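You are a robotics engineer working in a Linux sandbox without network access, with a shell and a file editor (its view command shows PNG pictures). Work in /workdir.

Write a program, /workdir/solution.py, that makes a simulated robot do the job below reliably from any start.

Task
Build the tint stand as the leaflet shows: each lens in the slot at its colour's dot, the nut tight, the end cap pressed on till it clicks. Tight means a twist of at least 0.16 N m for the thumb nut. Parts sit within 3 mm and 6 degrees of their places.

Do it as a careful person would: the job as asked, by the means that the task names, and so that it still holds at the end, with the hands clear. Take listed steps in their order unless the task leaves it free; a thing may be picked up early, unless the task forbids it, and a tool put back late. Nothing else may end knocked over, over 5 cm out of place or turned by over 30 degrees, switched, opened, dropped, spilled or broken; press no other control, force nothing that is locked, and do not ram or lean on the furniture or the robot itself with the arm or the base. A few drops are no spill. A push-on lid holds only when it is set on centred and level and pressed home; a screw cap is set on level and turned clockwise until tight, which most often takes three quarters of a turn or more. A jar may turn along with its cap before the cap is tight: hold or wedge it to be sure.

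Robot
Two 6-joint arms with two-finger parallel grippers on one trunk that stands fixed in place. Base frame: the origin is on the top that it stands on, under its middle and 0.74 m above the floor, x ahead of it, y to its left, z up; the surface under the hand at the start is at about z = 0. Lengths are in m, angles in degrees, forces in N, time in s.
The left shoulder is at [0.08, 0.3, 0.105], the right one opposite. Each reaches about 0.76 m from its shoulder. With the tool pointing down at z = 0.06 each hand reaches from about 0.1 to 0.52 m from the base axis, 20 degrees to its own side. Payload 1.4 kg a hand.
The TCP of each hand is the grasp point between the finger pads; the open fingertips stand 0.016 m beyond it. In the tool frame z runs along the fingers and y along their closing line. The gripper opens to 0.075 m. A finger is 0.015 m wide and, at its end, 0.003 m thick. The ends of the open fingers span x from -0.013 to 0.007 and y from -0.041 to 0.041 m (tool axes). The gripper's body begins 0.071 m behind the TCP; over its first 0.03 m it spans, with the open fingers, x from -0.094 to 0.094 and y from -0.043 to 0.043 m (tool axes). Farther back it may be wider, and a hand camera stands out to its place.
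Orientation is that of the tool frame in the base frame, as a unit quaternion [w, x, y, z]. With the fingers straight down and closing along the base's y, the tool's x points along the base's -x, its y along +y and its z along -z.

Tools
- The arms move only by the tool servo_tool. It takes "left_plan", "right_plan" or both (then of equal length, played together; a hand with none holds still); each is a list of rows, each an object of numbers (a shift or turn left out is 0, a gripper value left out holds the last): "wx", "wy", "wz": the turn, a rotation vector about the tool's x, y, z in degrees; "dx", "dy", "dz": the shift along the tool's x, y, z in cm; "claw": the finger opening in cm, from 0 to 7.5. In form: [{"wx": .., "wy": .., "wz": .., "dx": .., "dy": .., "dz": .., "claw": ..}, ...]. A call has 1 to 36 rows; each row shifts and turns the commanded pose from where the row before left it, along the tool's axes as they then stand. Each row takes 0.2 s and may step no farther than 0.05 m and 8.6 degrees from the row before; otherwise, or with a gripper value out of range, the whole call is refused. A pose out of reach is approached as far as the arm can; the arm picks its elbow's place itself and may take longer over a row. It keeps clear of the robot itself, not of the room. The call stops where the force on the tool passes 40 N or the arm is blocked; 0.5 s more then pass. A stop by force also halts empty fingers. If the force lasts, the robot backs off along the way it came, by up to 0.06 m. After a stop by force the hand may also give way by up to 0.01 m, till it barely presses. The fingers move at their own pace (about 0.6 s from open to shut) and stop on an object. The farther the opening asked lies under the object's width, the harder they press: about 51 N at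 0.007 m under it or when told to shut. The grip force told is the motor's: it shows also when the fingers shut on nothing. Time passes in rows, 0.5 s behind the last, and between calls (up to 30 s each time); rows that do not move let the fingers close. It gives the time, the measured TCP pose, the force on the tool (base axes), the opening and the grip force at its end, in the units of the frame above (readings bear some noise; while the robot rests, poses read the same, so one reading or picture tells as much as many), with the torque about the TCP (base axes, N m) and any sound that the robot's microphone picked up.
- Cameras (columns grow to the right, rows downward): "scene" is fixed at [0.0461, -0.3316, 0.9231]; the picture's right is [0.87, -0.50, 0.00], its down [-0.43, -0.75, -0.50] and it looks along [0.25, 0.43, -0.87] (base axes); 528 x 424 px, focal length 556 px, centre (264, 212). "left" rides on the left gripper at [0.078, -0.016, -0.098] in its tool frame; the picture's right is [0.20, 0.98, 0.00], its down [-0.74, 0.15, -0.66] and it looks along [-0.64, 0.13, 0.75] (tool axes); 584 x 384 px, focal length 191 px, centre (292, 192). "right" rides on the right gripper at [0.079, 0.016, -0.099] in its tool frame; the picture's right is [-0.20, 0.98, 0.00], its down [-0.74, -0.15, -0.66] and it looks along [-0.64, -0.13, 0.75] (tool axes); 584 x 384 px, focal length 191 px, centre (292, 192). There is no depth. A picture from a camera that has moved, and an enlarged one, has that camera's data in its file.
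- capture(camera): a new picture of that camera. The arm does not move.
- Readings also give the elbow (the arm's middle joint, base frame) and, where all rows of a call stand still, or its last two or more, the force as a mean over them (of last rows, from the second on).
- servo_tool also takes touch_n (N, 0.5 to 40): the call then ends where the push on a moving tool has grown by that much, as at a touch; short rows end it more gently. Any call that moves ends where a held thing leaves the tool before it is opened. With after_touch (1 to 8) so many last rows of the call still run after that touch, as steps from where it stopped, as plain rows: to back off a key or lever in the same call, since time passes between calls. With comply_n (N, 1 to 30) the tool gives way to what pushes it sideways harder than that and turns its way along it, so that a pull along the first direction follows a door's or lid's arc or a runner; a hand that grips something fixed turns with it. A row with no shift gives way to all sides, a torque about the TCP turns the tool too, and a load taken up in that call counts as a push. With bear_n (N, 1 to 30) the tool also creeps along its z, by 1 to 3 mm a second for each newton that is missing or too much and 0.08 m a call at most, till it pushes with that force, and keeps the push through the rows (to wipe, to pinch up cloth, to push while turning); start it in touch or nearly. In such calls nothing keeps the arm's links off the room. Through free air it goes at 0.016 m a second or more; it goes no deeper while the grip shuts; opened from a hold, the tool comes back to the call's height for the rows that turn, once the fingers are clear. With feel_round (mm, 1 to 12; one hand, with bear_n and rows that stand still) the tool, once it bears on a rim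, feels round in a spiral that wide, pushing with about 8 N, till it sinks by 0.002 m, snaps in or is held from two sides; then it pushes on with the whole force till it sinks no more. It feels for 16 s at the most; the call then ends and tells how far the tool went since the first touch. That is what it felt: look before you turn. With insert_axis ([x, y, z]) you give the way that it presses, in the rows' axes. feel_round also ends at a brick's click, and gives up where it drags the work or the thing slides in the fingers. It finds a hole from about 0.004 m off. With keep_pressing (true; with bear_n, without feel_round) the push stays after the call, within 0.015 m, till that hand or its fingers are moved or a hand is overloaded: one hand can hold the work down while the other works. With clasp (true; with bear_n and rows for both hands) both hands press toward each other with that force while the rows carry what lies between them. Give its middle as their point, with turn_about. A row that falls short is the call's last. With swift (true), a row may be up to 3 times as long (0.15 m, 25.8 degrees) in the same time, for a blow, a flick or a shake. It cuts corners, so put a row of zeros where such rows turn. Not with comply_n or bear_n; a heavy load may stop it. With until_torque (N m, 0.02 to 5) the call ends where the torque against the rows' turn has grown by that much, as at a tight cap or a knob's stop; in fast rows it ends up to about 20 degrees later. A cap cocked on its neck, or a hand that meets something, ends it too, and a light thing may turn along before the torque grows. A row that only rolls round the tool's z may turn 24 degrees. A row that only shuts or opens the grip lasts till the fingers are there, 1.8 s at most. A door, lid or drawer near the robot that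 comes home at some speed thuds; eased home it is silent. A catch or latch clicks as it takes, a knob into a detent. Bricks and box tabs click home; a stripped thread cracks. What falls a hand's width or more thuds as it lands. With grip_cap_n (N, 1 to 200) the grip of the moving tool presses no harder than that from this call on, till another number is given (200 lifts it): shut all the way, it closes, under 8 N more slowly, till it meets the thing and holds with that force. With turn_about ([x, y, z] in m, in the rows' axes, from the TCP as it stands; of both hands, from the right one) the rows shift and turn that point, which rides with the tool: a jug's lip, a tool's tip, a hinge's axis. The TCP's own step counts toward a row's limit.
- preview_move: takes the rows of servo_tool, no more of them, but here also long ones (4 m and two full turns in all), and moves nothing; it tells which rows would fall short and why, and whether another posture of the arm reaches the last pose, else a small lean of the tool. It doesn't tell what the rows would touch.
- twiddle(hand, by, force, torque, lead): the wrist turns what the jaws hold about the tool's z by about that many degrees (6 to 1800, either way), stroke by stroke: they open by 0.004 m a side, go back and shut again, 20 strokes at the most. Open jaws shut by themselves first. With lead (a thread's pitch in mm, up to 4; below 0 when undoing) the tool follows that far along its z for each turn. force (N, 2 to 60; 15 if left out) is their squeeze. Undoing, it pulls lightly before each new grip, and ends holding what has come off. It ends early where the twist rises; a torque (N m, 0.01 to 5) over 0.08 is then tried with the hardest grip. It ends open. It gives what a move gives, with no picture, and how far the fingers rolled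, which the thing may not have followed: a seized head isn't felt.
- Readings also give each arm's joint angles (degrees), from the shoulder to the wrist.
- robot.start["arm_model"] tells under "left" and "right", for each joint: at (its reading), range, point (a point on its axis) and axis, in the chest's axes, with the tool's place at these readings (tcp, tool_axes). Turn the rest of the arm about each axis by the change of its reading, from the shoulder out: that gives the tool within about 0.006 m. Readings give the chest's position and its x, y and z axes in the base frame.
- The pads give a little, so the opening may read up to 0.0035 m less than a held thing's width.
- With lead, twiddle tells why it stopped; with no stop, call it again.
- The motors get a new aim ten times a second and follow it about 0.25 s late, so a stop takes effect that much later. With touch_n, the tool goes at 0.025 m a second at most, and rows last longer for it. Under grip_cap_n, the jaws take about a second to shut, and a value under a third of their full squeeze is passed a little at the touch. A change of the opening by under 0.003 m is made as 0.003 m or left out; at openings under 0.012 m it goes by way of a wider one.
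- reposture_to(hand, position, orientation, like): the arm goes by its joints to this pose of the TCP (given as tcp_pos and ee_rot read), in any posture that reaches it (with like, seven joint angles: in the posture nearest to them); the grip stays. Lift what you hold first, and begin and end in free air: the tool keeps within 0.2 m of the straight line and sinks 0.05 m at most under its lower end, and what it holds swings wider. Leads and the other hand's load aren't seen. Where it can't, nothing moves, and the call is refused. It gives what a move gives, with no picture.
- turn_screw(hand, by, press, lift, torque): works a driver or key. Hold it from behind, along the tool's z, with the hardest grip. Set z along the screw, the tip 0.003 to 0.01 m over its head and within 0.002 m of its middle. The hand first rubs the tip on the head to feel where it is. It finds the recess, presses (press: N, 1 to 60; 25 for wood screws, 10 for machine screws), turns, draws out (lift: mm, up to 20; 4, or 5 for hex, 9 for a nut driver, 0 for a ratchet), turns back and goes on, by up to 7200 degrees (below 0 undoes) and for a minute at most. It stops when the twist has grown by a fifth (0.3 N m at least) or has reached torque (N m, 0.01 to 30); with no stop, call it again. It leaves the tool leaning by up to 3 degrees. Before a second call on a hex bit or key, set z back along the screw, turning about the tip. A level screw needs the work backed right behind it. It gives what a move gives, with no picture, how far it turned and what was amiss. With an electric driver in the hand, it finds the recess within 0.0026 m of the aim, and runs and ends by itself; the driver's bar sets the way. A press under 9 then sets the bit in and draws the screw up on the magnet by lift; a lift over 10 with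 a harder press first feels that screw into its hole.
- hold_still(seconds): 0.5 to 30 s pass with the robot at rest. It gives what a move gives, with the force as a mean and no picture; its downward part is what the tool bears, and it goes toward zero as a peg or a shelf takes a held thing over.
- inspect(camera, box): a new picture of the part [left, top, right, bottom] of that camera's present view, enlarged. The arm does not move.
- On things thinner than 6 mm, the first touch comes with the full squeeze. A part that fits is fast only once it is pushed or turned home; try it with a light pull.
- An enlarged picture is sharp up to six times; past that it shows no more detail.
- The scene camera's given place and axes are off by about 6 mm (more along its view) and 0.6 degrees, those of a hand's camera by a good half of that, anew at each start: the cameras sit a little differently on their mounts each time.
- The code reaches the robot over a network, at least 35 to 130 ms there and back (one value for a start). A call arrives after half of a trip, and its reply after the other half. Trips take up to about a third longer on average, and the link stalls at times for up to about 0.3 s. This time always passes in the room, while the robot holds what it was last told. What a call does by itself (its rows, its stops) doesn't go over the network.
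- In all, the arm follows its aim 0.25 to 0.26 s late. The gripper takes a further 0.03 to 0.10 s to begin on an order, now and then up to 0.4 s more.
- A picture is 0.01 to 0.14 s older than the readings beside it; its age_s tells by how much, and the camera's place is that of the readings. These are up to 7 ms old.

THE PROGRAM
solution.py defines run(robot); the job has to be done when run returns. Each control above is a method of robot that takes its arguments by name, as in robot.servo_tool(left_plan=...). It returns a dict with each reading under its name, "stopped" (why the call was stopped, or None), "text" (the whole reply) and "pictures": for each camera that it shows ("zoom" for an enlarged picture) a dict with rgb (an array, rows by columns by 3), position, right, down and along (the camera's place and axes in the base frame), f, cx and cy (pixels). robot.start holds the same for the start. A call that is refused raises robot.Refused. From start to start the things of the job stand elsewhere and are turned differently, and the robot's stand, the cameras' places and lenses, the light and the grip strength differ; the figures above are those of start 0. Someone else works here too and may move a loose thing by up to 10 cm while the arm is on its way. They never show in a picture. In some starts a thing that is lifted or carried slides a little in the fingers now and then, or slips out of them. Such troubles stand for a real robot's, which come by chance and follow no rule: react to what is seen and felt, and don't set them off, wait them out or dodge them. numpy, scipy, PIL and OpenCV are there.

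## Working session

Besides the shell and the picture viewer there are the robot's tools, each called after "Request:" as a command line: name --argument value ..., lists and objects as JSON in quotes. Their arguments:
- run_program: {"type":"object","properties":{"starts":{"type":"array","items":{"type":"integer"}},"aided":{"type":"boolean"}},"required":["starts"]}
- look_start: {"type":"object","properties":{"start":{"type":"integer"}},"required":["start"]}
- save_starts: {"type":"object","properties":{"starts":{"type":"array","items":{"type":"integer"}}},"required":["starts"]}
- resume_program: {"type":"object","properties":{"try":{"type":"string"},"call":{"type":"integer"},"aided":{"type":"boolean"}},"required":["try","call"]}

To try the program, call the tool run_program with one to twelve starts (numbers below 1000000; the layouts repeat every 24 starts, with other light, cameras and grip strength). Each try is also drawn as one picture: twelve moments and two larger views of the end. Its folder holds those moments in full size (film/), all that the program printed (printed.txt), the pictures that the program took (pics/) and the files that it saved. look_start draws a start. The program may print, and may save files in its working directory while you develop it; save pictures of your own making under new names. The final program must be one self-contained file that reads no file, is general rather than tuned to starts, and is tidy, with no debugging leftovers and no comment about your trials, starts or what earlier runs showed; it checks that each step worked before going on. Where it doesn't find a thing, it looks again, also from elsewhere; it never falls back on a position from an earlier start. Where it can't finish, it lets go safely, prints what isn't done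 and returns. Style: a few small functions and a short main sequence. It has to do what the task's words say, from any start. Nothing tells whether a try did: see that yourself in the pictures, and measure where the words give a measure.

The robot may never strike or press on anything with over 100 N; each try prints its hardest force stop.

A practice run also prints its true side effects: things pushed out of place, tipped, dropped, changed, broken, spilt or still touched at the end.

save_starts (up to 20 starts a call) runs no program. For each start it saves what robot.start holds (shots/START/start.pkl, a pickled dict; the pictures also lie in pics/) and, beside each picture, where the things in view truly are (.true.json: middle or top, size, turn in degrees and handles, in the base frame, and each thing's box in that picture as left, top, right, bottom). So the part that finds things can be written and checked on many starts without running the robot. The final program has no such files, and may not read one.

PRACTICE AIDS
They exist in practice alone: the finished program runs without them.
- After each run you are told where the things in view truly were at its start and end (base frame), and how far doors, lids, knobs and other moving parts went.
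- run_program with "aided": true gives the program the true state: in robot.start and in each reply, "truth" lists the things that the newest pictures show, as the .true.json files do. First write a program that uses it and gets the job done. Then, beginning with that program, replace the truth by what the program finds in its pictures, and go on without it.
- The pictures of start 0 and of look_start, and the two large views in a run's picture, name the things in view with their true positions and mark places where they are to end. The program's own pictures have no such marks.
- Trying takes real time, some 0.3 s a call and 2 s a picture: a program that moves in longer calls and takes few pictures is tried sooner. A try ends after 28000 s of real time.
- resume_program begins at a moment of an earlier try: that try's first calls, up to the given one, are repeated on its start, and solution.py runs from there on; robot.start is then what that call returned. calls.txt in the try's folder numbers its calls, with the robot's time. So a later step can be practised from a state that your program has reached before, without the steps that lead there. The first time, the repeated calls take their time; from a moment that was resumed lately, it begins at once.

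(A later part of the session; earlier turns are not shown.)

Request:
run_program --starts '[12,13,14,15,16,17,18,19,20,21,22,23]'

```text
start 12: the program ran to its end; ended at 1680 s after 859 calls; force stops 0; side effects: none; picture: runs/056_start12/film.png
truly, at the start (base frame, m): spindle base middle [0.238, -0.004, 0.1], turned 91.0 degrees; foot collar middle [0.384, 0.012, 0.007], turned 126.0 degrees; sample lens middle [0.442, -0.278, 0.031], turned -66.0 degrees; sample lens middle [0.417, 0.228, 0.031], turned -94.0 degrees; sample lens middle [0.375, -0.244, 0.031], turned -66.0 degrees; sample lens middle [0.469, 0.282, 0.031], turned -94.0 degrees; sample lens middle [0.395, -0.171, 0.031], turned -66.0 degrees; sample lens middle [0.426, 0.343, 0.031], turned -94.0 degrees; sample lens middle [0.398, -0.297, 0.031], turned -66.0 degrees; sample lens middle [0.473, 0.34, 0.031], turned -94.0 degrees; large tier middle [0.213, 0.22, 0.015], turned -167.0 degrees; sample lens middle [0.351, -0.191, 0.031], turned -66.0 degrees; sample lens middle [0.421, 0.285, 0.031], turned -94.0 degrees; sample lens middle [0.465, 0.224, 0.031], turned -94.0 degrees; sample lens middle [0.419, -0.225, 0.031], turned -66.0 degrees; small tier middle [0.226, -0.392, 0.015], turned -51.0 degrees
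truly, at the end (base frame, m): spindle base middle [0.228, -0.011, 0.1], turned 80.0 degrees; foot collar middle [0.228, -0.011, 0.021], turned 94.0 degrees; sample lens middle [0.288, -0.02, 0.057], turned 80.0 degrees; sample lens middle [0.277, 0.024, 0.057], turned -54.0 degrees; sample lens middle [0.238, 0.048, 0.057], turned -9.0 degrees; sample lens middle [0.167, -0.002, 0.057], turned 81.0 degrees; sample lens middle [0.178, -0.048, 0.057], turned 126.0 degrees; sample lens middle [0.219, -0.07, 0.057], turned -9.0 degrees; sample lens middle [0.263, -0.06, 0.057], turned 36.0 degrees; large tier middle [0.228, -0.011, 0.043], turned 81.0 degrees; sample lens middle [0.259, -0.017, 0.115], turned -101.0 degrees; sample lens middle [0.223, -0.04, 0.115], turned 170.0 degrees; sample lens middle [0.198, -0.006, 0.115], turned -100.0 degrees; sample lens middle [0.234, 0.019, 0.115], turned -9.0 degrees; small tier middle [0.228, -0.011, 0.101], turned 80.0 degrees; tier spacer middle [0.228, -0.011, 0.13], turned -145.0 degrees
The tint stand is built.

start 13: the program ran to its end; ended at 1907 s after 1024 calls; force stops 0; side effects: none; picture: runs/056_start13/film.png
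truly, at the start (base frame, m): spindle base middle [0.307, -0.032, 0.1], turned -90.0 degrees; foot collar middle [0.202, -0.06, 0.007], turned -135.0 degrees; sample lens middle [0.443, -0.268, 0.031], turned -55.0 degrees; sample lens middle [0.388, 0.165, 0.031], turned -86.0 degrees; sample lens middle [0.371, -0.247, 0.031], turned -55.0 degrees; sample lens middle [0.432, 0.226, 0.031], turned -86.0 degrees; sample lens middle [0.377, -0.172, 0.031], turned -55.0 degrees; sample lens middle [0.38, 0.281, 0.031], turned -86.0 degrees; sample lens middle [0.404, -0.295, 0.031], turned -55.0 degrees; sample lens middle [0.428, 0.284, 0.031], turned -86.0 degrees; large tier middle [0.233, 0.161, 0.015], turned 148.0 degrees; sample lens middle [0.338, -0.2, 0.031], turned -55.0 degrees; sample lens middle [0.384, 0.223, 0.031], turned -86.0 degrees; sample lens middle [0.436, 0.168, 0.031], turned -86.0 degrees; sample lens middle [0.41, -0.22, 0.031], turned -55.0 degrees; small tier middle [0.202, -0.185, 0.015], turned -30.0 degrees
truly, at the end (base frame, m): spindle base middle [0.241, 0.002, 0.1], turned -179.0 degrees; sample lens middle [0.241, 0.061, 0.057], turned 2.0 degrees; sample lens middle [0.198, 0.043, 0.057], turned -136.0 degrees; sample lens middle [0.181, 0.001, 0.057], turned 92.0 degrees; sample lens middle [0.199, -0.041, 0.057], turned -44.0 degrees; sample lens middle [0.242, -0.058, 0.057], turned 1.0 degrees; sample lens middle [0.284, -0.04, 0.057], turned -133.0 degrees; sample lens middle [0.301, 0.003, 0.057], turned 90.0 degrees; sample lens middle [0.283, 0.044, 0.057], turned -44.0 degrees; large tier middle [0.241, 0.002, 0.043], turned -179.0 degrees; sample lens middle [0.242, -0.031, 0.115], turned 2.0 degrees; sample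 lens middle [0.211, 0.0, 0.115], turned -87.0 degrees; sample lens middle [0.24, 0.032, 0.115], turned 2.0 degrees; sample lens middle [0.273, 0.003, 0.115], turned 91.0 degrees; small tier middle [0.242, 0.002, 0.101], turned -178.0 degrees; tier spacer middle [0.241, 0.002, 0.13], turned 92.0 degrees
The tint stand is built.

start 14: the program ran to its end; ended at 1903 s after 1044 calls; force stops 0; side effects: none; picture: runs/056_start14/film.png
truly, at the start (base frame, m): spindle base middle [0.285, -0.038, 0.1], turned -72.0 degrees; foot collar middle [0.334, -0.275, 0.007], turned 127.0 degrees; sample lens middle [0.48, -0.347, 0.031], turned -96.0 degrees; sample lens middle [0.508, 0.177, 0.031], turned -105.0 degrees; sample lens middle [0.438, -0.285, 0.031], turned -96.0 degrees; sample lens middle [0.569, 0.221, 0.031], turned -105.0 degrees; sample lens middle [0.492, -0.232, 0.031], turned -96.0 degrees; sample lens middle [0.537, 0.289, 0.031], turned -105.0 degrees; sample lens middle [0.433, -0.342, 0.031], turned -96.0 degrees; sample lens middle [0.583, 0.277, 0.031], turned -105.0 degrees; large tier middle [0.238, 0.184, 0.015], turned 1.0 degrees; sample lens middle [0.444, -0.227, 0.031], turned -96.0 degrees; sample lens middle [0.522, 0.233, 0.031], turned -105.0 degrees; sample lens middle [0.554, 0.165, 0.031], turned -105.0 degrees; sample lens middle [0.486, -0.29, 0.031], turned -96.0 degrees; small tier middle [0.379, -0.45, 0.015], turned 171.0 degrees
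truly, at the end (base frame, m): spindle base middle [0.235, 0.001, 0.1], turned 1.0 degrees; sample lens middle [0.48, -0.347, 0.031], turned -96.0 degrees; sample lens middle [0.645, 0.179, 0.002], turned -44.0 degrees; sample lens middle [0.296, 0.002, 0.057], turned -89.0 degrees; sample lens middle [0.276, 0.044, 0.057], turned 138.0 degrees; sample lens middle [0.234, 0.062, 0.057], turned -178.0 degrees; sample lens middle [0.192, 0.042, 0.057], turned 46.0 degrees; sample lens middle [0.433, -0.342, 0.031], turned -96.0 degrees; sample lens middle [0.569, 0.064, 0.004], turned 50.0 degrees; large tier middle [0.235, 0.001, 0.043], turned 1.0 degrees; sample lens middle [0.445, -0.226, 0.031], turned -96.0 degrees; sample lens middle [0.463, 0.264, 0.002], turned 13.0 degrees; sample lens middle [0.519, -0.05, 0.019], turned -70.0 degrees; sample lens middle [0.486, -0.289, 0.031], turned -96.0 degrees; small tier middle [0.379, -0.45, 0.015], turned 171.0 degrees; tier spacer middle [0.471, -0.171, 0.014], turned -145.0 degrees
Stopped: cannot find the rack. Not done: pink, purple, orange, red, spacer, small tier, brown, brown, grey, grey, spacer, drum, nut, cap.

start 15: the program ran to its end; ended at 1325 s after 731 calls; force stops 0; side effects: none; picture: runs/056_start15/film.png
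truly, at the start (base frame, m): spindle base middle [0.263, 0.336, 0.1], turned 108.0 degrees; foot collar middle [0.472, 0.258, 0.007], turned -87.0 degrees; sample lens middle [0.387, -0.143, 0.031], turned -95.0 degrees; sample lens middle [0.437, 0.512, 0.031], turned -85.0 degrees; sample lens middle [0.344, -0.081, 0.031], turned -95.0 degrees; sample lens middle [0.48, 0.574, 0.031], turned -85.0 degrees; sample lens middle [0.397, -0.028, 0.031], turned -95.0 degrees; sample lens middle [0.427, 0.628, 0.031], turned -85.0 degrees; sample lens middle [0.339, -0.139, 0.031], turned -95.0 degrees; sample lens middle [0.475, 0.632, 0.031], turned -85.0 degrees; large tier middle [0.281, 0.579, 0.015], turned 149.0 degrees; sample lens middle [0.349, -0.024, 0.031], turned -95.0 degrees; sample lens middle [0.432, 0.57, 0.031], turned -85.0 degrees; sample lens middle [0.485, 0.516, 0.031], turned -85.0 degrees; sample lens middle [0.392, -0.086, 0.031], turned -95.0 degrees; small tier middle [0.121, 0.133, 0.015], turned -137.0 degrees
truly, at the end (base frame, m): spindle base middle [0.22, -0.003, 0.1], turned 7.0 degrees; foot collar middle [0.22, -0.002, 0.021], turned -121.0 degrees; sample lens middle [0.387, -0.144, 0.031], turned -95.0 degrees; sample lens middle [0.438, 0.514, 0.031], turned -85.0 degrees; sample lens middle [0.279, 0.005, 0.057], turned -82.0 degrees; sample lens middle [0.256, 0.045, 0.057], turned 144.0 degrees; sample lens middle [0.212, 0.057, 0.057], turned -171.0 degrees; sample lens middle [0.172, 0.034, 0.057], turned 52.0 degrees; sample lens middle [0.339, -0.14, 0.031], turned -95.0 degrees; sample lens middle [0.266, 0.286, 0.002], turned 83.0 degrees; large tier middle [0.22, -0.003, 0.043], turned 7.0 degrees; sample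 lens middle [0.349, -0.024, 0.031], turned -95.0 degrees; sample lens middle [0.434, 0.571, 0.031], turned -85.0 degrees; sample lens middle [0.486, 0.517, 0.031], turned -85.0 degrees; sample lens middle [0.392, -0.086, 0.031], turned -95.0 degrees; small tier middle [0.121, 0.133, 0.015], turned -137.0 degrees
Stopped: no pose to seat the pink lens. Not done: pink, purple, orange, red, spacer, small tier, brown, brown, grey, grey, spacer, drum, nut, cap.

start 16: the program ran to its end; ended at 2243 s after 1172 calls; force stops 0; side effects: none; picture: runs/056_start16/film.png
truly, at the start (base frame, m): spindle base middle [0.329, 0.0, 0.1], turned -100.0 degrees; foot collar middle [0.365, 0.135, 0.007], turned 107.0 degrees; sample lens middle [0.445, -0.277, 0.031], turned -94.0 degrees; sample lens middle [0.434, 0.279, 0.031], turned -125.0 degrees; sample lens middle [0.401, -0.216, 0.031], turned -94.0 degrees; sample lens middle [0.506, 0.299, 0.031], turned -125.0 degrees; sample lens middle [0.452, -0.161, 0.031], turned -94.0 degrees; sample lens middle [0.5, 0.374, 0.031], turned -125.0 degrees; sample lens middle [0.397, -0.274, 0.031], turned -94.0 degrees; sample lens middle [0.539, 0.347, 0.031], turned -125.0 degrees; large tier middle [0.292, 0.278, 0.015], turned 18.0 degrees; sample lens middle [0.404, -0.159, 0.031], turned -94.0 degrees; sample lens middle [0.467, 0.326, 0.031], turned -125.0 degrees; sample lens middle [0.473, 0.251, 0.031], turned -125.0 degrees; sample lens middle [0.449, -0.219, 0.031], turned -94.0 degrees; small tier middle [0.214, -0.147, 0.015], turned -99.0 degrees
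truly, at the end (base frame, m): spindle base middle [0.234, 0.019, 0.1], turned -88.0 degrees; sample lens middle [0.174, 0.016, 0.057], turned -85.0 degrees; sample lens middle [0.195, -0.026, 0.057], turned 139.0 degrees; sample lens middle [0.237, -0.039, 0.057], turned -177.0 degrees; sample lens middle [0.28, -0.021, 0.057], turned 49.0 degrees; sample lens middle [0.294, 0.023, 0.057], turned -87.0 degrees; sample lens middle [0.276, 0.065, 0.057], turned 138.0 degrees; sample lens middle [0.231, 0.077, 0.057], turned -177.0 degrees; sample lens middle [0.19, 0.059, 0.057], turned 47.0 degrees; large tier middle [0.234, 0.019, 0.043], turned -87.0 degrees; sample lens middle [0.265, 0.019, 0.115], turned -90.0 degrees; sample lens middle [0.234, 0.05, 0.115], turned 179.0 degrees; sample lens middle [0.205, 0.019, 0.115], turned 89.0 degrees; sample lens middle [0.234, -0.012, 0.115], turned -2.0 degrees; small tier middle [0.234, 0.019, 0.101], turned -91.0 degrees; tier spacer middle [0.234, 0.019, 0.13], turned 126.0 degrees
The tint stand is built.

start 17: the program ran to its end; ended at 82 s after 36 calls; force stops 0; side effects: none; picture: runs/056_start17/film.png
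truly, at the start (base frame, m): spindle base middle [0.481, -0.21, 0.1], turned -59.0 degrees; foot collar middle [0.402, -0.12, 0.007], turned 91.0 degrees; sample lens middle [0.698, -0.383, 0.031], turned -49.0 degrees; sample lens middle [0.216, 0.016, 0.031], turned -55.0 degrees; sample lens middle [0.624, -0.37, 0.031], turned -49.0 degrees; sample lens middle [0.221, 0.091, 0.031], turned -55.0 degrees; sample lens middle [0.622, -0.295, 0.031], turned -49.0 degrees; sample lens middle [0.149, 0.11, 0.031], turned -55.0 degrees; sample lens middle [0.662, -0.414, 0.031], turned -49.0 degrees; sample lens middle [0.188, 0.138, 0.031], turned -55.0 degrees; large tier middle [0.137, -0.119, 0.015], turned 105.0 degrees; sample lens middle [0.586, -0.326, 0.031], turned -49.0 degrees; sample lens middle [0.182, 0.063, 0.031], turned -55.0 degrees; sample lens middle [0.255, 0.044, 0.031], turned -55.0 degrees; sample lens middle [0.66, -0.339, 0.031], turned -49.0 degrees; small tier middle [0.35, -0.425, 0.015], turned -164.0 degrees
truly, at the end (base frame, m): spindle base middle [0.481, -0.21, 0.1], turned -59.0 degrees; foot collar middle [0.402, -0.12, 0.007], turned 91.0 degrees; sample lens middle [0.698, -0.383, 0.031], turned -49.0 degrees; sample lens middle [0.216, 0.016, 0.031], turned -55.0 degrees; sample lens middle [0.624, -0.37, 0.031], turned -49.0 degrees; sample lens middle [0.221, 0.091, 0.031], turned -55.0 degrees; sample lens middle [0.622, -0.295, 0.031], turned -49.0 degrees; sample lens middle [0.149, 0.11, 0.031], turned -55.0 degrees; sample lens middle [0.662, -0.414, 0.031], turned -49.0 degrees; sample lens middle [0.188, 0.138, 0.031], turned -55.0 degrees; large tier middle [0.137, -0.119, 0.015], turned 105.0 degrees; sample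 lens middle [0.586, -0.326, 0.031], turned -49.0 degrees; sample lens middle [0.182, 0.063, 0.031], turned -55.0 degrees; sample lens middle [0.255, 0.044, 0.031], turned -55.0 degrees; sample lens middle [0.66, -0.339, 0.031], turned -49.0 degrees; small tier middle [0.35, -0.425, 0.015], turned -164.0 degrees
Stopped: the left arm was stopped: stopped in row 18 (left hand): the arm was blocked (forearm on something outside); the commanded pose is now the measured one. Not done: stand, collar, large tier, blue, teal, green, yellow, pink, purple, orange, red, spacer, small tier, brown, brown, grey, grey, spacer, drum, nut, cap.

start 18: the program ran to its end; ended at 2052 s after 1125 calls; force stops 1, the hardest at 43 N; side effects: none; picture: runs/056_start18/film.png
truly, at the start (base frame, m): spindle base middle [0.379, -0.046, 0.1], turned -71.0 degrees; sample lens middle [0.51, -0.346, 0.031], turned -101.0 degrees; sample lens middle [0.42, 0.208, 0.031], turned -91.0 degrees; sample lens middle [0.474, -0.281, 0.031], turned -101.0 degrees; sample lens middle [0.469, 0.265, 0.031], turned -91.0 degrees; sample lens middle [0.532, -0.232, 0.031], turned -101.0 degrees; sample lens middle [0.423, 0.324, 0.031], turned -91.0 degrees; sample lens middle [0.463, -0.338, 0.031], turned -101.0 degrees; sample lens middle [0.471, 0.323, 0.031], turned -91.0 degrees; large tier middle [0.292, 0.156, 0.015], turned -166.0 degrees; sample lens middle [0.485, -0.224, 0.031], turned -101.0 degrees; sample lens middle [0.421, 0.266, 0.031], turned -91.0 degrees; sample lens middle [0.468, 0.207, 0.031], turned -91.0 degrees; sample lens middle [0.521, -0.289, 0.031], turned -101.0 degrees; small tier middle [0.347, -0.2, 0.015], turned -96.0 degrees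; tier spacer middle [0.411, -0.36, 0.014], turned -144.0 degrees
truly, at the end (base frame, m): spindle base middle [0.242, 0.001, 0.1], turned 5.0 degrees; sample lens middle [0.248, -0.061, 0.057], turned -174.0 degrees; sample lens middle [0.288, -0.037, 0.057], turned -130.0 degrees; sample lens middle [0.303, 0.007, 0.057], turned -84.0 degrees; sample lens middle [0.236, 0.06, 0.057], turned -173.0 degrees; sample lens middle [0.195, 0.039, 0.057], turned 49.0 degrees; sample lens middle [0.182, -0.005, 0.057], turned 97.0 degrees; sample lens middle [0.204, -0.045, 0.057], turned 141.0 degrees; large tier middle [0.242, 0.001, 0.043], turned 6.0 degrees; sample lens middle [0.245, -0.032, 0.115], turned -175.0 degrees; sample lens middle [0.211, -0.002, 0.115], turned -83.0 degrees; sample lens middle [0.239, 0.032, 0.115], turned 7.0 degrees; sample lens middle [0.273, 0.004, 0.115], turned -84.0 degrees; small tier middle [0.242, 0.001, 0.101], turned 5.0 degrees; tier spacer middle [0.242, 0.001, 0.13], turned -91.0 degrees; name drum middle [0.242, 0.002, 0.157], turned -99.0 degrees
The tint stand is built.

start 19: the program ran to its end; ended at 2249 s after 1242 calls; force stops 0; side effects: none; picture: runs/056_start19/film.png
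truly, at the start (base frame, m): spindle base middle [0.222, -0.077, 0.1], turned 130.0 degrees; foot collar middle [0.466, -0.22, 0.007], turned 166.0 degrees; sample lens middle [0.49, -0.435, 0.031], turned -87.0 degrees; sample lens middle [0.363, 0.149, 0.031], turned -95.0 degrees; sample lens middle [0.439, -0.38, 0.031], turned -87.0 degrees; sample lens middle [0.415, 0.203, 0.031], turned -95.0 degrees; sample lens middle [0.484, -0.319, 0.031], turned -87.0 degrees; sample lens middle [0.372, 0.265, 0.031], turned -95.0 degrees; sample lens middle [0.442, -0.437, 0.031], turned -87.0 degrees; sample lens middle [0.42, 0.261, 0.031], turned -95.0 degrees; large tier middle [0.231, 0.189, 0.015], turned -16.0 degrees; sample lens middle [0.436, -0.322, 0.031], turned -87.0 degrees; sample lens middle [0.367, 0.207, 0.031], turned -95.0 degrees; sample lens middle [0.411, 0.145, 0.031], turned -95.0 degrees; sample lens middle [0.487, -0.377, 0.031], turned -87.0 degrees; small tier middle [0.295, -0.535, 0.015], turned 163.0 degrees
truly, at the end (base frame, m): spindle base middle [0.24, 0.002, 0.1], turned 179.0 degrees; foot collar middle [0.24, 0.003, 0.021], turned -141.0 degrees; sample lens middle [0.24, 0.062, 0.057], turned 1.0 degrees; sample lens middle [0.198, 0.045, 0.057], turned -137.0 degrees; sample lens middle [0.18, 0.003, 0.057], turned 91.0 degrees; sample lens middle [0.197, -0.039, 0.057], turned -45.0 degrees; sample lens middle [0.239, -0.057, 0.057], turned 0.0 degrees; sample lens middle [0.282, -0.04, 0.057], turned -137.0 degrees; sample lens middle [0.302, 0.002, 0.057], turned 90.0 degrees; sample lens middle [0.282, 0.045, 0.057], turned -43.0 degrees; large tier middle [0.24, 0.002, 0.043], turned 180.0 degrees; sample lens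 middle [0.238, -0.03, 0.115], turned -2.0 degrees; sample lens middle [0.209, 0.003, 0.115], turned -92.0 degrees; sample lens middle [0.24, 0.032, 0.115], turned -2.0 degrees; sample lens middle [0.271, 0.001, 0.115], turned 88.0 degrees; small tier middle [0.24, 0.002, 0.101], turned 178.0 degrees
The tint stand is built.

start 20: the program ran to its end; ended at 1814 s after 985 calls; force stops 0; side effects: none; picture: runs/056_start20/film.png
truly, at the start (base frame, m): spindle base middle [0.325, -0.069, 0.1], turned -157.0 degrees; foot collar middle [0.328, -0.333, 0.007], turned 136.0 degrees; sample lens middle [0.556, -0.417, 0.031], turned -84.0 degrees; sample lens middle [0.43, 0.199, 0.031], turned -92.0 degrees; sample lens middle [0.503, -0.364, 0.031], turned -84.0 degrees; sample lens middle [0.48, 0.256, 0.031], turned -92.0 degrees; sample lens middle [0.544, -0.301, 0.031], turned -84.0 degrees; sample lens middle [0.434, 0.315, 0.031], turned -92.0 degrees; sample lens middle [0.509, -0.422, 0.031], turned -84.0 degrees; sample lens middle [0.482, 0.314, 0.031], turned -92.0 degrees; large tier middle [0.256, 0.172, 0.015], turned 30.0 degrees; sample lens middle [0.497, -0.306, 0.031], turned -84.0 degrees; sample lens middle [0.432, 0.257, 0.031], turned -92.0 degrees; sample lens middle [0.478, 0.198, 0.031], turned -92.0 degrees; sample lens middle [0.55, -0.359, 0.031], turned -84.0 degrees; small tier middle [0.11, -0.142, 0.015], turned 31.0 degrees
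truly, at the end (base frame, m): spindle base middle [0.245, -0.002, 0.1], turned -179.0 degrees; sample lens middle [0.204, 0.041, 0.057], turned -136.0 degrees; sample lens middle [0.185, -0.001, 0.057], turned 89.0 degrees; sample lens middle [0.201, -0.045, 0.057], turned -46.0 degrees; sample lens middle [0.244, -0.062, 0.057], turned -1.0 degrees; sample lens middle [0.287, -0.046, 0.057], turned 44.0 degrees; sample lens middle [0.305, -0.004, 0.057], turned 87.0 degrees; sample lens middle [0.287, 0.038, 0.057], turned 134.0 degrees; large tier middle [0.245, -0.002, 0.043], turned 179.0 degrees; sample lens middle [0.245, 0.029, 0.115], turned 0.0 degrees; sample lens middle [0.274, -0.003, 0.115], turned -89.0 degrees; sample lens middle [0.246, -0.034, 0.115], turned 1.0 degrees; sample lens middle [0.214, -0.003, 0.115], turned 92.0 degrees; small tier middle [0.245, -0.003, 0.101], turned -179.0 degrees; tier spacer middle [0.245, -0.002, 0.13], turned 24.0 degrees; name drum middle [0.245, -0.002, 0.157], turned 155.0 degrees
Stopped: no pose to move the nut. Not done: nut, cap.

start 21: the program ran to its end; ended at 2020 s after 1064 calls; force stops 0; side effects: none; picture: runs/056_start21/film.png
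truly, at the start (base frame, m): spindle base middle [0.347, -0.026, 0.1], turned 171.0 degrees; foot collar middle [0.581, -0.223, 0.007], turned -58.0 degrees; sample lens middle [0.482, -0.28, 0.031], turned -91.0 degrees; sample lens middle [0.405, 0.314, 0.031], turned -92.0 degrees; sample lens middle [0.434, -0.222, 0.031], turned -91.0 degrees; sample lens middle [0.455, 0.371, 0.031], turned -92.0 degrees; sample lens middle [0.483, -0.164, 0.031], turned -91.0 degrees; sample lens middle [0.409, 0.43, 0.031], turned -92.0 degrees; sample lens middle [0.434, -0.28, 0.031], turned -91.0 degrees; sample lens middle [0.457, 0.429, 0.031], turned -92.0 degrees; large tier middle [0.307, 0.16, 0.015], turned 10.0 degrees; sample lens middle [0.435, -0.164, 0.031], turned -91.0 degrees; sample lens middle [0.407, 0.372, 0.031], turned -92.0 degrees; sample lens middle [0.453, 0.313, 0.031], turned -92.0 degrees; sample lens middle [0.482, -0.222, 0.031], turned -91.0 degrees; small tier middle [0.204, -0.047, 0.015], turned -89.0 degrees
truly, at the end (base frame, m): spindle base middle [0.252, 0.005, 0.1], turned 178.0 degrees; sample lens middle [0.209, 0.047, 0.057], turned 44.0 degrees; sample lens middle [0.192, 0.004, 0.057], turned -88.0 degrees; sample lens middle [0.21, -0.038, 0.057], turned 135.0 degrees; sample lens middle [0.252, -0.055, 0.057], turned -179.0 degrees; sample lens middle [0.296, -0.039, 0.057], turned 45.0 degrees; sample lens middle [0.312, 0.005, 0.057], turned -90.0 degrees; sample lens middle [0.294, 0.048, 0.057], turned 137.0 degrees; large tier middle [0.252, 0.005, 0.043], turned -180.0 degrees; sample lens middle [0.25, -0.028, 0.115], turned -3.0 degrees; sample lens middle [0.281, 0.003, 0.115], turned 87.0 degrees; sample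 lens middle [0.254, 0.035, 0.115], turned 177.0 degrees; sample lens middle [0.221, 0.007, 0.115], turned -92.0 degrees; small tier middle [0.252, 0.004, 0.101], turned 177.0 degrees; tier spacer middle [0.252, 0.004, 0.13], turned -86.0 degrees; name drum middle [0.252, 0.005, 0.157], turned -124.0 degrees
The tint stand is built.

start 22: the program ran to its end; ended at 1582 s after 867 calls; force stops 0; side effects: none; picture: runs/056_start22/film.png
truly, at the start (base frame, m): spindle base middle [0.349, 0.143, 0.1], turned 174.0 degrees; sample lens middle [0.431, -0.15, 0.031], turned -90.0 degrees; sample lens middle [0.372, 0.469, 0.031], turned -103.0 degrees; sample lens middle [0.383, -0.092, 0.031], turned -90.0 degrees; sample lens middle [0.432, 0.514, 0.031], turned -103.0 degrees; sample lens middle [0.431, -0.034, 0.031], turned -90.0 degrees; sample lens middle [0.399, 0.581, 0.031], turned -103.0 degrees; sample lens middle [0.383, -0.15, 0.031], turned -90.0 degrees; sample lens middle [0.445, 0.57, 0.031], turned -103.0 degrees; large tier middle [0.239, 0.309, 0.015], turned -91.0 degrees; sample lens middle [0.383, -0.034, 0.031], turned -90.0 degrees; sample lens middle [0.385, 0.525, 0.031], turned -103.0 degrees; sample lens middle [0.418, 0.457, 0.031], turned -103.0 degrees; sample lens middle [0.431, -0.092, 0.031], turned -90.0 degrees; small tier middle [0.163, 0.121, 0.015], turned -83.0 degrees; tier spacer middle [0.368, -0.209, 0.014], turned 61.0 degrees
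truly, at the end (base frame, m): spindle base middle [0.238, -0.029, 0.1], turned -179.0 degrees; foot collar middle [0.071, -0.025, 0.007], turned -122.0 degrees; sample lens middle [0.431, -0.15, 0.031], turned -90.0 degrees; sample lens middle [0.372, 0.469, 0.031], turned -103.0 degrees; sample lens middle [0.383, -0.092, 0.031], turned -90.0 degrees; sample lens middle [0.432, 0.514, 0.031], turned -103.0 degrees; sample lens middle [0.431, -0.034, 0.031], turned -90.0 degrees; sample lens middle [0.399, 0.581, 0.031], turned -103.0 degrees; sample lens middle [0.383, -0.15, 0.031], turned -90.0 degrees; sample lens middle [0.445, 0.57, 0.031], turned -103.0 degrees; large tier middle [0.239, 0.309, 0.015], turned -91.0 degrees; sample lens middle [0.383, -0.034, 0.031], turned -90.0 degrees; sample lens middle [0.385, 0.525, 0.031], turned -103.0 degrees; sample lens middle [0.418, 0.457, 0.031], turned -103.0 degrees; sample lens middle [0.431, -0.092, 0.031], turned -90.0 degrees; small tier middle [0.163, 0.121, 0.015], turned -83.0 degrees
Stopped: no pose to move the collar. Not done: collar, large tier, blue, teal, green, yellow, pink, purple, orange, red, spacer, small tier, brown, brown, grey, grey, spacer, drum, nut, cap.

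start 23: the program ran to its end; ended at 1721 s after 939 calls; force stops 0; side effects: none; picture: runs/056_start23/film.png
truly, at the start (base frame, m): spindle base middle [0.253, -0.057, 0.1], turned -170.0 degrees; foot collar middle [0.438, -0.405, 0.007], turned -155.0 degrees; sample lens middle [0.426, -0.274, 0.031], turned -100.0 degrees; sample lens middle [0.419, 0.155, 0.031], turned -77.0 degrees; sample lens middle [0.389, -0.208, 0.031], turned -100.0 degrees; sample lens middle [0.453, 0.222, 0.031], turned -77.0 degrees; sample lens middle [0.446, -0.159, 0.031], turned -100.0 degrees; sample lens middle [0.393, 0.268, 0.031], turned -77.0 degrees; sample lens middle [0.378, -0.265, 0.031], turned -100.0 degrees; sample lens middle [0.44, 0.278, 0.031], turned -77.0 degrees; large tier middle [0.268, 0.172, 0.015], turned 6.0 degrees; sample lens middle [0.399, -0.151, 0.031], turned -100.0 degrees; sample lens middle [0.406, 0.211, 0.031], turned -77.0 degrees; sample lens middle [0.466, 0.165, 0.031], turned -77.0 degrees; sample lens middle [0.436, -0.217, 0.031], turned -100.0 degrees; small tier middle [0.288, -0.203, 0.015], turned -88.0 degrees
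truly, at the end (base frame, m): spindle base middle [0.219, -0.013, 0.1], turned 166.0 degrees; sample lens middle [0.232, 0.045, 0.057], turned 168.0 degrees; sample lens middle [0.187, 0.038, 0.057], turned -150.0 degrees; sample lens middle [0.161, 0.0, 0.057], turned -102.0 degrees; sample lens middle [0.168, -0.045, 0.057], turned -59.0 degrees; sample lens middle [0.205, -0.072, 0.057], turned 167.0 degrees; sample lens middle [0.25, -0.064, 0.057], turned -147.0 degrees; sample lens middle [0.277, -0.027, 0.057], turned -103.0 degrees; sample lens middle [0.269, 0.019, 0.057], turned -57.0 degrees; large tier middle [0.219, -0.013, 0.043], turned 167.0 degrees; sample lens middle [0.228, 0.016, 0.115], turned 165.0 degrees; sample lens middle [0.189, -0.005, 0.115], turned -105.0 degrees; sample lens middle [0.211, -0.043, 0.115], turned -16.0 degrees; sample lens middle [0.247, -0.021, 0.115], turned -106.0 degrees; small tier middle [0.219, -0.014, 0.101], turned 164.0 degrees; tier spacer middle [0.219, -0.014, 0.072], turned 37.0 degrees
The tint stand is built.
```

```bash
cd /workdir; for k in 12 13 14 15 16 17 18 19 20 21 22 23; do echo "== $k"; grep -E '!! trouble' runs/056_start$k/log.txt | cut -c1-150 | head -12; done
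```

```text
== 12
== 13
== 14
[300 497s] !! trouble missed the green lens
[381 680s] !! trouble no pose to seat the green lens
[441 777s] !! trouble the rack is not where it was
[548 986s] !! trouble the rack is not where it was
[604 1101s] !! trouble the rack is not where it was
[748 1369s] !! trouble cannot find the rack
[895 1632s] !! trouble cannot find the rack
[1042 1900s] !! trouble cannot find the rack
== 15
[423 753s] !! trouble no pose to seat the pink lens
[484 869s] !! trouble no pose to seat the pink lens
[542 976s] !! trouble no pose to seat the pink lens
[604 1092s] !! trouble no pose to seat the pink lens
[661 1195s] !! trouble no pose to seat the pink lens
[718 1302s] !! trouble no pose to seat the pink lens
== 16
[733 1208s] !! trouble the brown lens does not go into its slot
[743 1249s] !! trouble the left arm was stopped: out of reach
[752 1282s] !! trouble the left arm was stopped: out of reach
[762 1315s] !! trouble the left arm was stopped: out of reach
[1103 2088s] !! trouble the cap is not where it was
== 17
[14 24s] !! trouble the left arm was stopped: stopped in row 19 (left hand): the arm was blocked (forearm on something outside); the commanded pose is
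[18 35s] !! trouble the left arm was stopped: stopped in row 19 (left hand): the arm was blocked (forearm on something outside); the commanded pose is
[22 46s] !! trouble the left arm was stopped: stopped in row 19 (left hand): the arm was blocked; the commanded pose is now the measured one
[26 56s] !! trouble the left arm was stopped: stopped in row 18 (left hand): the arm was blocked; the commanded pose is now the measured one
[30 66s] !! trouble the left arm was stopped: stopped in row 18 (left hand): the arm was blocked (forearm on something outside); the commanded pose is
[34 77s] !! trouble the left arm was stopped: stopped in row 18 (left hand): the arm was blocked (forearm on something outside); the commanded pose is
== 18
[215 344s] !! trouble the left arm was stopped: stopped in row 9 (left hand): the held thing left the tool; the commanded pose is now the measured one
[249 411s] !! trouble the left arm was stopped: stopped in row 8 (left hand): the held thing left the tool; the commanded pose is now the measured one
[756 1269s] !! trouble the grey lens does not sit right
[771 1287s] !! trouble the left arm was stopped: stopped in row 2 (left hand): the force on the tool passed its limit at 43 N (the readings are from a
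== 19
[887 1480s] !! trouble the grey lens does not go into its slot
== 20
[108 188s] !! trouble the stand is not where it was
[879 1623s] !! trouble the grey lens does not go into its slot
[963 1786s] !! trouble no pose to move the nut
[967 1790s] !! trouble no pose to move the nut
[971 1795s] !! trouble no pose to move the nut
[975 1800s] !! trouble no pose to move the nut
[979 1805s] !! trouble no pose to move the nut
[983 1810s] !! trouble no pose to move the nut
== 21
== 22
[56 102s] !! trouble the collar is not where it was
[203 376s] !! trouble cannot find the collar
[341 642s] !! trouble cannot find the collar
[488 915s] !! trouble cannot find the collar
[725 1338s] !! trouble the collar is not where it was
[830 1525s] !! trouble the collar is not where it was
[853 1567s] !! trouble no pose to move the collar
[857 1570s] !! trouble no pose to move the collar
[861 1574s] !! trouble no pose to move the collar
[865 1578s] !! trouble no pose to move the collar
== 23
```

View /workdir/runs/056_start17/film.png

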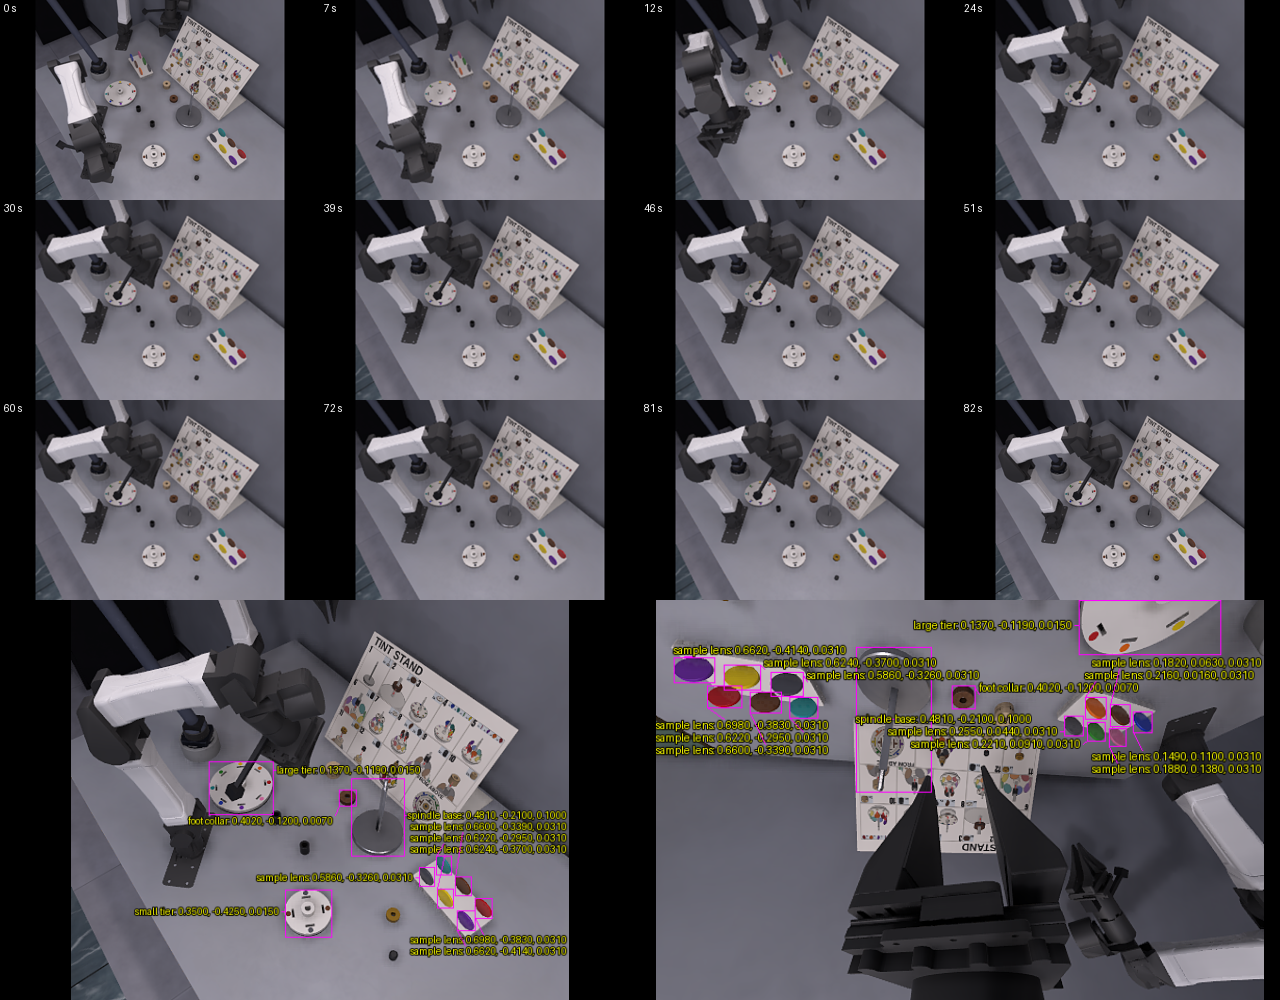

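View /workdir/runs/056_start14/film.png

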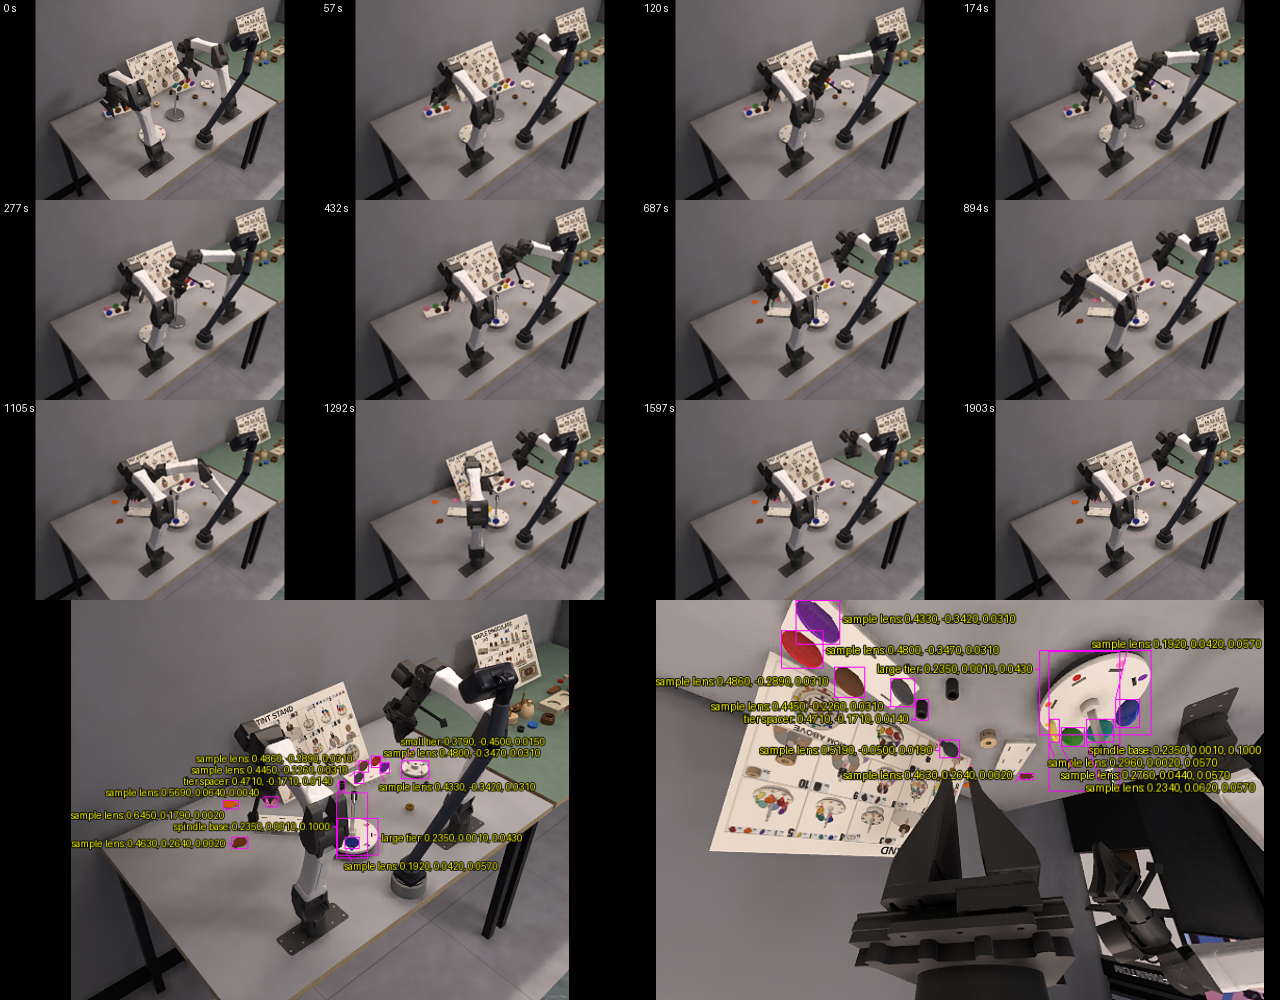

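```bash
cd /workdir; sed -n '/^\[28[0-9] /,/^\[441 /p' runs/056_start14/log.txt | grep -vE 'park|line up|survey|check_stand|recover|fit .* (large tier|stand|collar)' | cut -c1-170 | head -70
```

```text
[280 457s]   fit right teal lens 0.85 [-0. -0. -0.  0.  0. -0.] [0.2387 0.0591 0.0322] 2
[280 457s] PECK (-9.5, 7.5) [ 0.3238 -0.2596  0.4018  0.2815 -0.037   0.7433] [0.1, 3.9, 1.2]
[280 457s] square -0.1070265390298457
[283 461s]   fit left teal lens 0.73 [ 0.1 -0.   0.   0.7  0.4  0.1] [0.2385 0.0593 0.0319] 1
[284 461s]   fit right teal lens 0.32 [ 0.   0.1  0.1 -0.2  0.  -0.1] [0.2385 0.0594 0.032 ] 1
[284 461s]   fit right teal lens 0.9 [ 0.2 -0.7  0.1 -4.8  0.1 -1. ] [0.2387 0.0586 0.032 ] 0
[286 474s] SEATED 0.8263378227153342 [ 0.2689 -0.7302  0.0924 -4.177   0.5494 -0.8079]
[286 474s] DONE teal lens real 460 [ 0.2394 -0.0005  0.0002] -88.8218022318378
[286 474s] pick_anyhow green lens
[286 474s] anyhow [np.float64(-5.2), np.float64(-inf), np.float64(-inf), np.float64(-inf)] [ 0.0048  0.0099  0.0343  1.0897  1.98   -1.7104]
[286 474s] pick left green lens
[289 482s]   fit left rack 0.73 [ 0.2  0.  -0.  -0.  -0.   0. ] [ 0.5534  0.2229 -0.0003] 75
[290 482s]   fit left green lens 0.71 [ 0.   0.  -0.  -0.1  0.1  0.2] [0.5765 0.2165 0.0057] 75
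[292 484s]   fit left rack 0.35 [-0.  0.  0. -0.  0.  0.] [ 0.5534  0.2229 -0.0003] 75
[292 484s]   fit left rack 0.71 [-1.7 -2.5 -0.   0.  -0.  -0.6] [ 0.5553  0.2206 -0.0003] 74
[292 484s]   fit left rack 0.69 [-2.  -3.8 -0.   0.  -0.  -0.7] [ 0.5565  0.2199 -0.0003] 74
[293 484s]   fit left green lens 0.46 [-0.1 -0.  -0.  -0.  -0.1  0.1] [0.5784 0.2139 0.0057] 74
[293 484s]   fit left green lens 0.93 [ 0.3  0.2 -0.7 -0.5 -0.3  1.3] [0.5783 0.2143 0.0051] 75
[300 497s] !! trouble missed the green lens
[306 508s] pick_anyhow green lens
[306 508s] anyhow [np.float64(-5.3), np.float64(-inf), np.float64(-inf), np.float64(-inf)] [ 0.0048  0.0099  0.0343  1.0897  1.98   -1.7104]
[306 508s] pick left green lens
[309 516s]   fit left rack 0.26 [ 0.3  0.1 -0.  -0.  -0.   0.1] [ 0.5553  0.221  -0.0003] 74
[309 516s]   fit left rack 0.44 [ 6.3  3.3  0.  -0.   0.  -2.2] [ 0.5538  0.2276 -0.0003] 72
[309 516s]   fit left rack 0.62 [13.6  9.3  0.   0.  -0.   6.6] [ 0.5501  0.2363 -0.0003] 81
[310 516s]   fit left green lens 0.94 [ 0.3  0.2 -0.4 -0.1  0.3  0.1] [0.5735 0.2329 0.0047] 82
[312 519s]   fit left rack 0.54 [-0.5 -0.7  0.   0.  -0.  -0.3] [ 0.5506  0.2357 -0.0003] 80
[312 519s]   fit left rack 0.56 [-1.3  0.4  0.   0.  -0.   0. ] [ 0.5494  0.2351 -0.0003] 81
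[312 519s]   fit left rack 0.76 [-1.6  9.9  0.   0.  -0.   0.7] [ 0.54    0.2363 -0.0003] 81
[313 519s]   fit left green lens 0.83 [-0.3 -0.3  0.1 -0.1  0.1 -0. ] [0.5637 0.233  0.0048] 83
[321 532s]   fit left green lens 0.56 [-1.8 -0.4 -1.3 -0.7 -0.7  1.6] [0.5608 0.2308 0.0295] 83
[321 532s]   fit left green lens 0.56 [-1.9 -0.6 -1.2 -1.2 -0.5  2.6] [0.561  0.2306 0.0295] 84
[321 532s]   fit left green lens 0.67 [-1.9 -1.9 -1.2 -0.9 -0.1  6.2] [0.5622 0.2304 0.0294] 87
[321 532s] hand_over green lens
[321 532s] handing left 0.042 [ 0.0015 -0.0113  0.0268 -1.2235  0.5463  1.0267] [-28.5726  -6.3437  85.8513  67.8339 -55.4738 -61.8582] -1.8921884120943453
[322 543s] heard: thud, thud, thud
[324 544s]   fit left green lens 0.49 [-0.5 -0.2  0.1 -0.6  0.8  0.3] [0.3092 0.0316 0.2755] -16
[324 544s]   fit left green lens 0.52 [-0.7 -0.5  0.2  0.4  0.5  0.5] [0.3091 0.0314 0.2754] -16
[324 544s]   fit left green lens 0.79 [-0.3 -1.9 -0.3  5.   1.  -2.5] [0.3094 0.0299 0.2753] -21
[324 544s] pick right green lens
[328 556s]   fit right green lens 0.82 [ 2.6  0.8  0.7  0.1  0.1 -2. ] [0.3103 0.0301 0.2779] -24
[330 558s]   fit right green lens 0.8 [-0.  -0.1 -0.  -0.   0.  -0.3] [0.3103 0.03   0.2778] -24
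[336 569s]   fit right green lens 0.8 [ 0.1  0.2 -0.   0.2  0.1 -0.6] [0.3088 0.0305 0.2782] -25
[336 569s] hand_over green lens
[336 569s] handing right 0.042 [-0.0033  0.01    0.0237  0.3667  1.1447 -1.6542] [ 32.5576 -14.7951 135.2073 -42.3462  17.0899 -63.3617] -1.3506520845809116
[339 580s]   fit right green lens 0.84 [-0.   0.1  0.1  0.   0.1 -0.1] [0.349  0.0125 0.3112] 158
[339 580s] pick left green lens
[342 588s]   fit left green lens 0.76 [ 0.7 -1.6 -1.7 -0.1 -0.2 -0.1] [0.3467 0.0116 0.3106] 160
[346 594s]   fit left green lens 0.72 [-0.2  0.5 -0.  -0.1 -0.   0. ] [0.3469 0.0121 0.3108] 160
[353 612s]   fit left green lens 0.8 [ 0.3 -0.5 -0.6  0.4 -0.3 -0.2] [0.3467 0.0126 0.3099] 168
[353 612s] hand_over green lens
[353 612s] handing left 0.042 [ 0.0033 -0.01    0.0237 -1.0681  0.3422  1.1657] [-30.0338  26.9955  67.3498  65.9868 -56.3055  80.1448] -1.5698763157704922
[355 617s]   fit left green lens 0.82 [ 0.  -0.   0.  -0.  -0.1 -0. ] [ 0.3249 -0.0496  0.2711] 146
[355 617s] pick right green lens
[359 632s]   fit right green lens 0.79 [ 1.  -0.2  1.  -0.2  0.2  0.1] [ 0.325  -0.05    0.2698] 146
[361 634s]   fit right green lens 0.68 [-0.3 -0.1 -0.2 -0.  -0.  -0. ] [ 0.325  -0.0501  0.2701] 146
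[361 634s]   fit right green lens 0.78 [-0.7 -0.1 -0.2 -0.1  0.2 -0.2] [ 0.3251 -0.0503  0.2704] 146
[367 648s]   fit right green lens 0.81 [-0.  -0.5  0.4  0.4 -0.2 -0.3] [ 0.3257 -0.0509  0.2706] 146
[367 648s] hand_over green lens
[367 648s] handing right 0.004 [-0.0082  0.      0.0491  0.      2.4086  0.    ] [40.7981 -1.2272 88.5463 33.2199 31.0507 73.1133] 15.510762770930748
[370 660s]   fit right green lens 0.76 [-0.   0.1  0.1  0.   0.   0.2] [0.3782 0.0119 0.2789] -19
[370 660s] pick left green lens
[373 666s]   fit left green lens 0.85 [-0.1  0.4 -0.6  0.  -0.   0.4] [0.3784 0.0116 0.2782] -19
[375 668s]   fit left green lens 0.76 [0.2 0.2 0.  0.  0.  0.1] [0.3786 0.0117 0.2782] -19
[381 680s]   fit left green lens 0.82 [-1.   0.3 -2.  -0.  -0.1 -0.2] [0.3791 0.0116 0.2777] -18
[381 680s] !! trouble no pose to seat the green lens
[386 689s] lens choice dips [(-9.5, 7.5), (9.5, 7.5)]
[388 694s]   fit left green lens 0.77 [ 0.2  0.2 -0.3  0.2  0.2 -0. ] [0.2844 0.0455 0.0572] -44
[389 694s]   fit right green lens 0.72 [-2.4 -0.3  1.3  0.1 -0.4  0.1] [0.2825 0.0471 0.0582] -44
[392 698s]   fit left green lens 0.95 [ 0.  0. -0.  0.  0.  0.] [0.2805 0.0402 0.0475] -44
```

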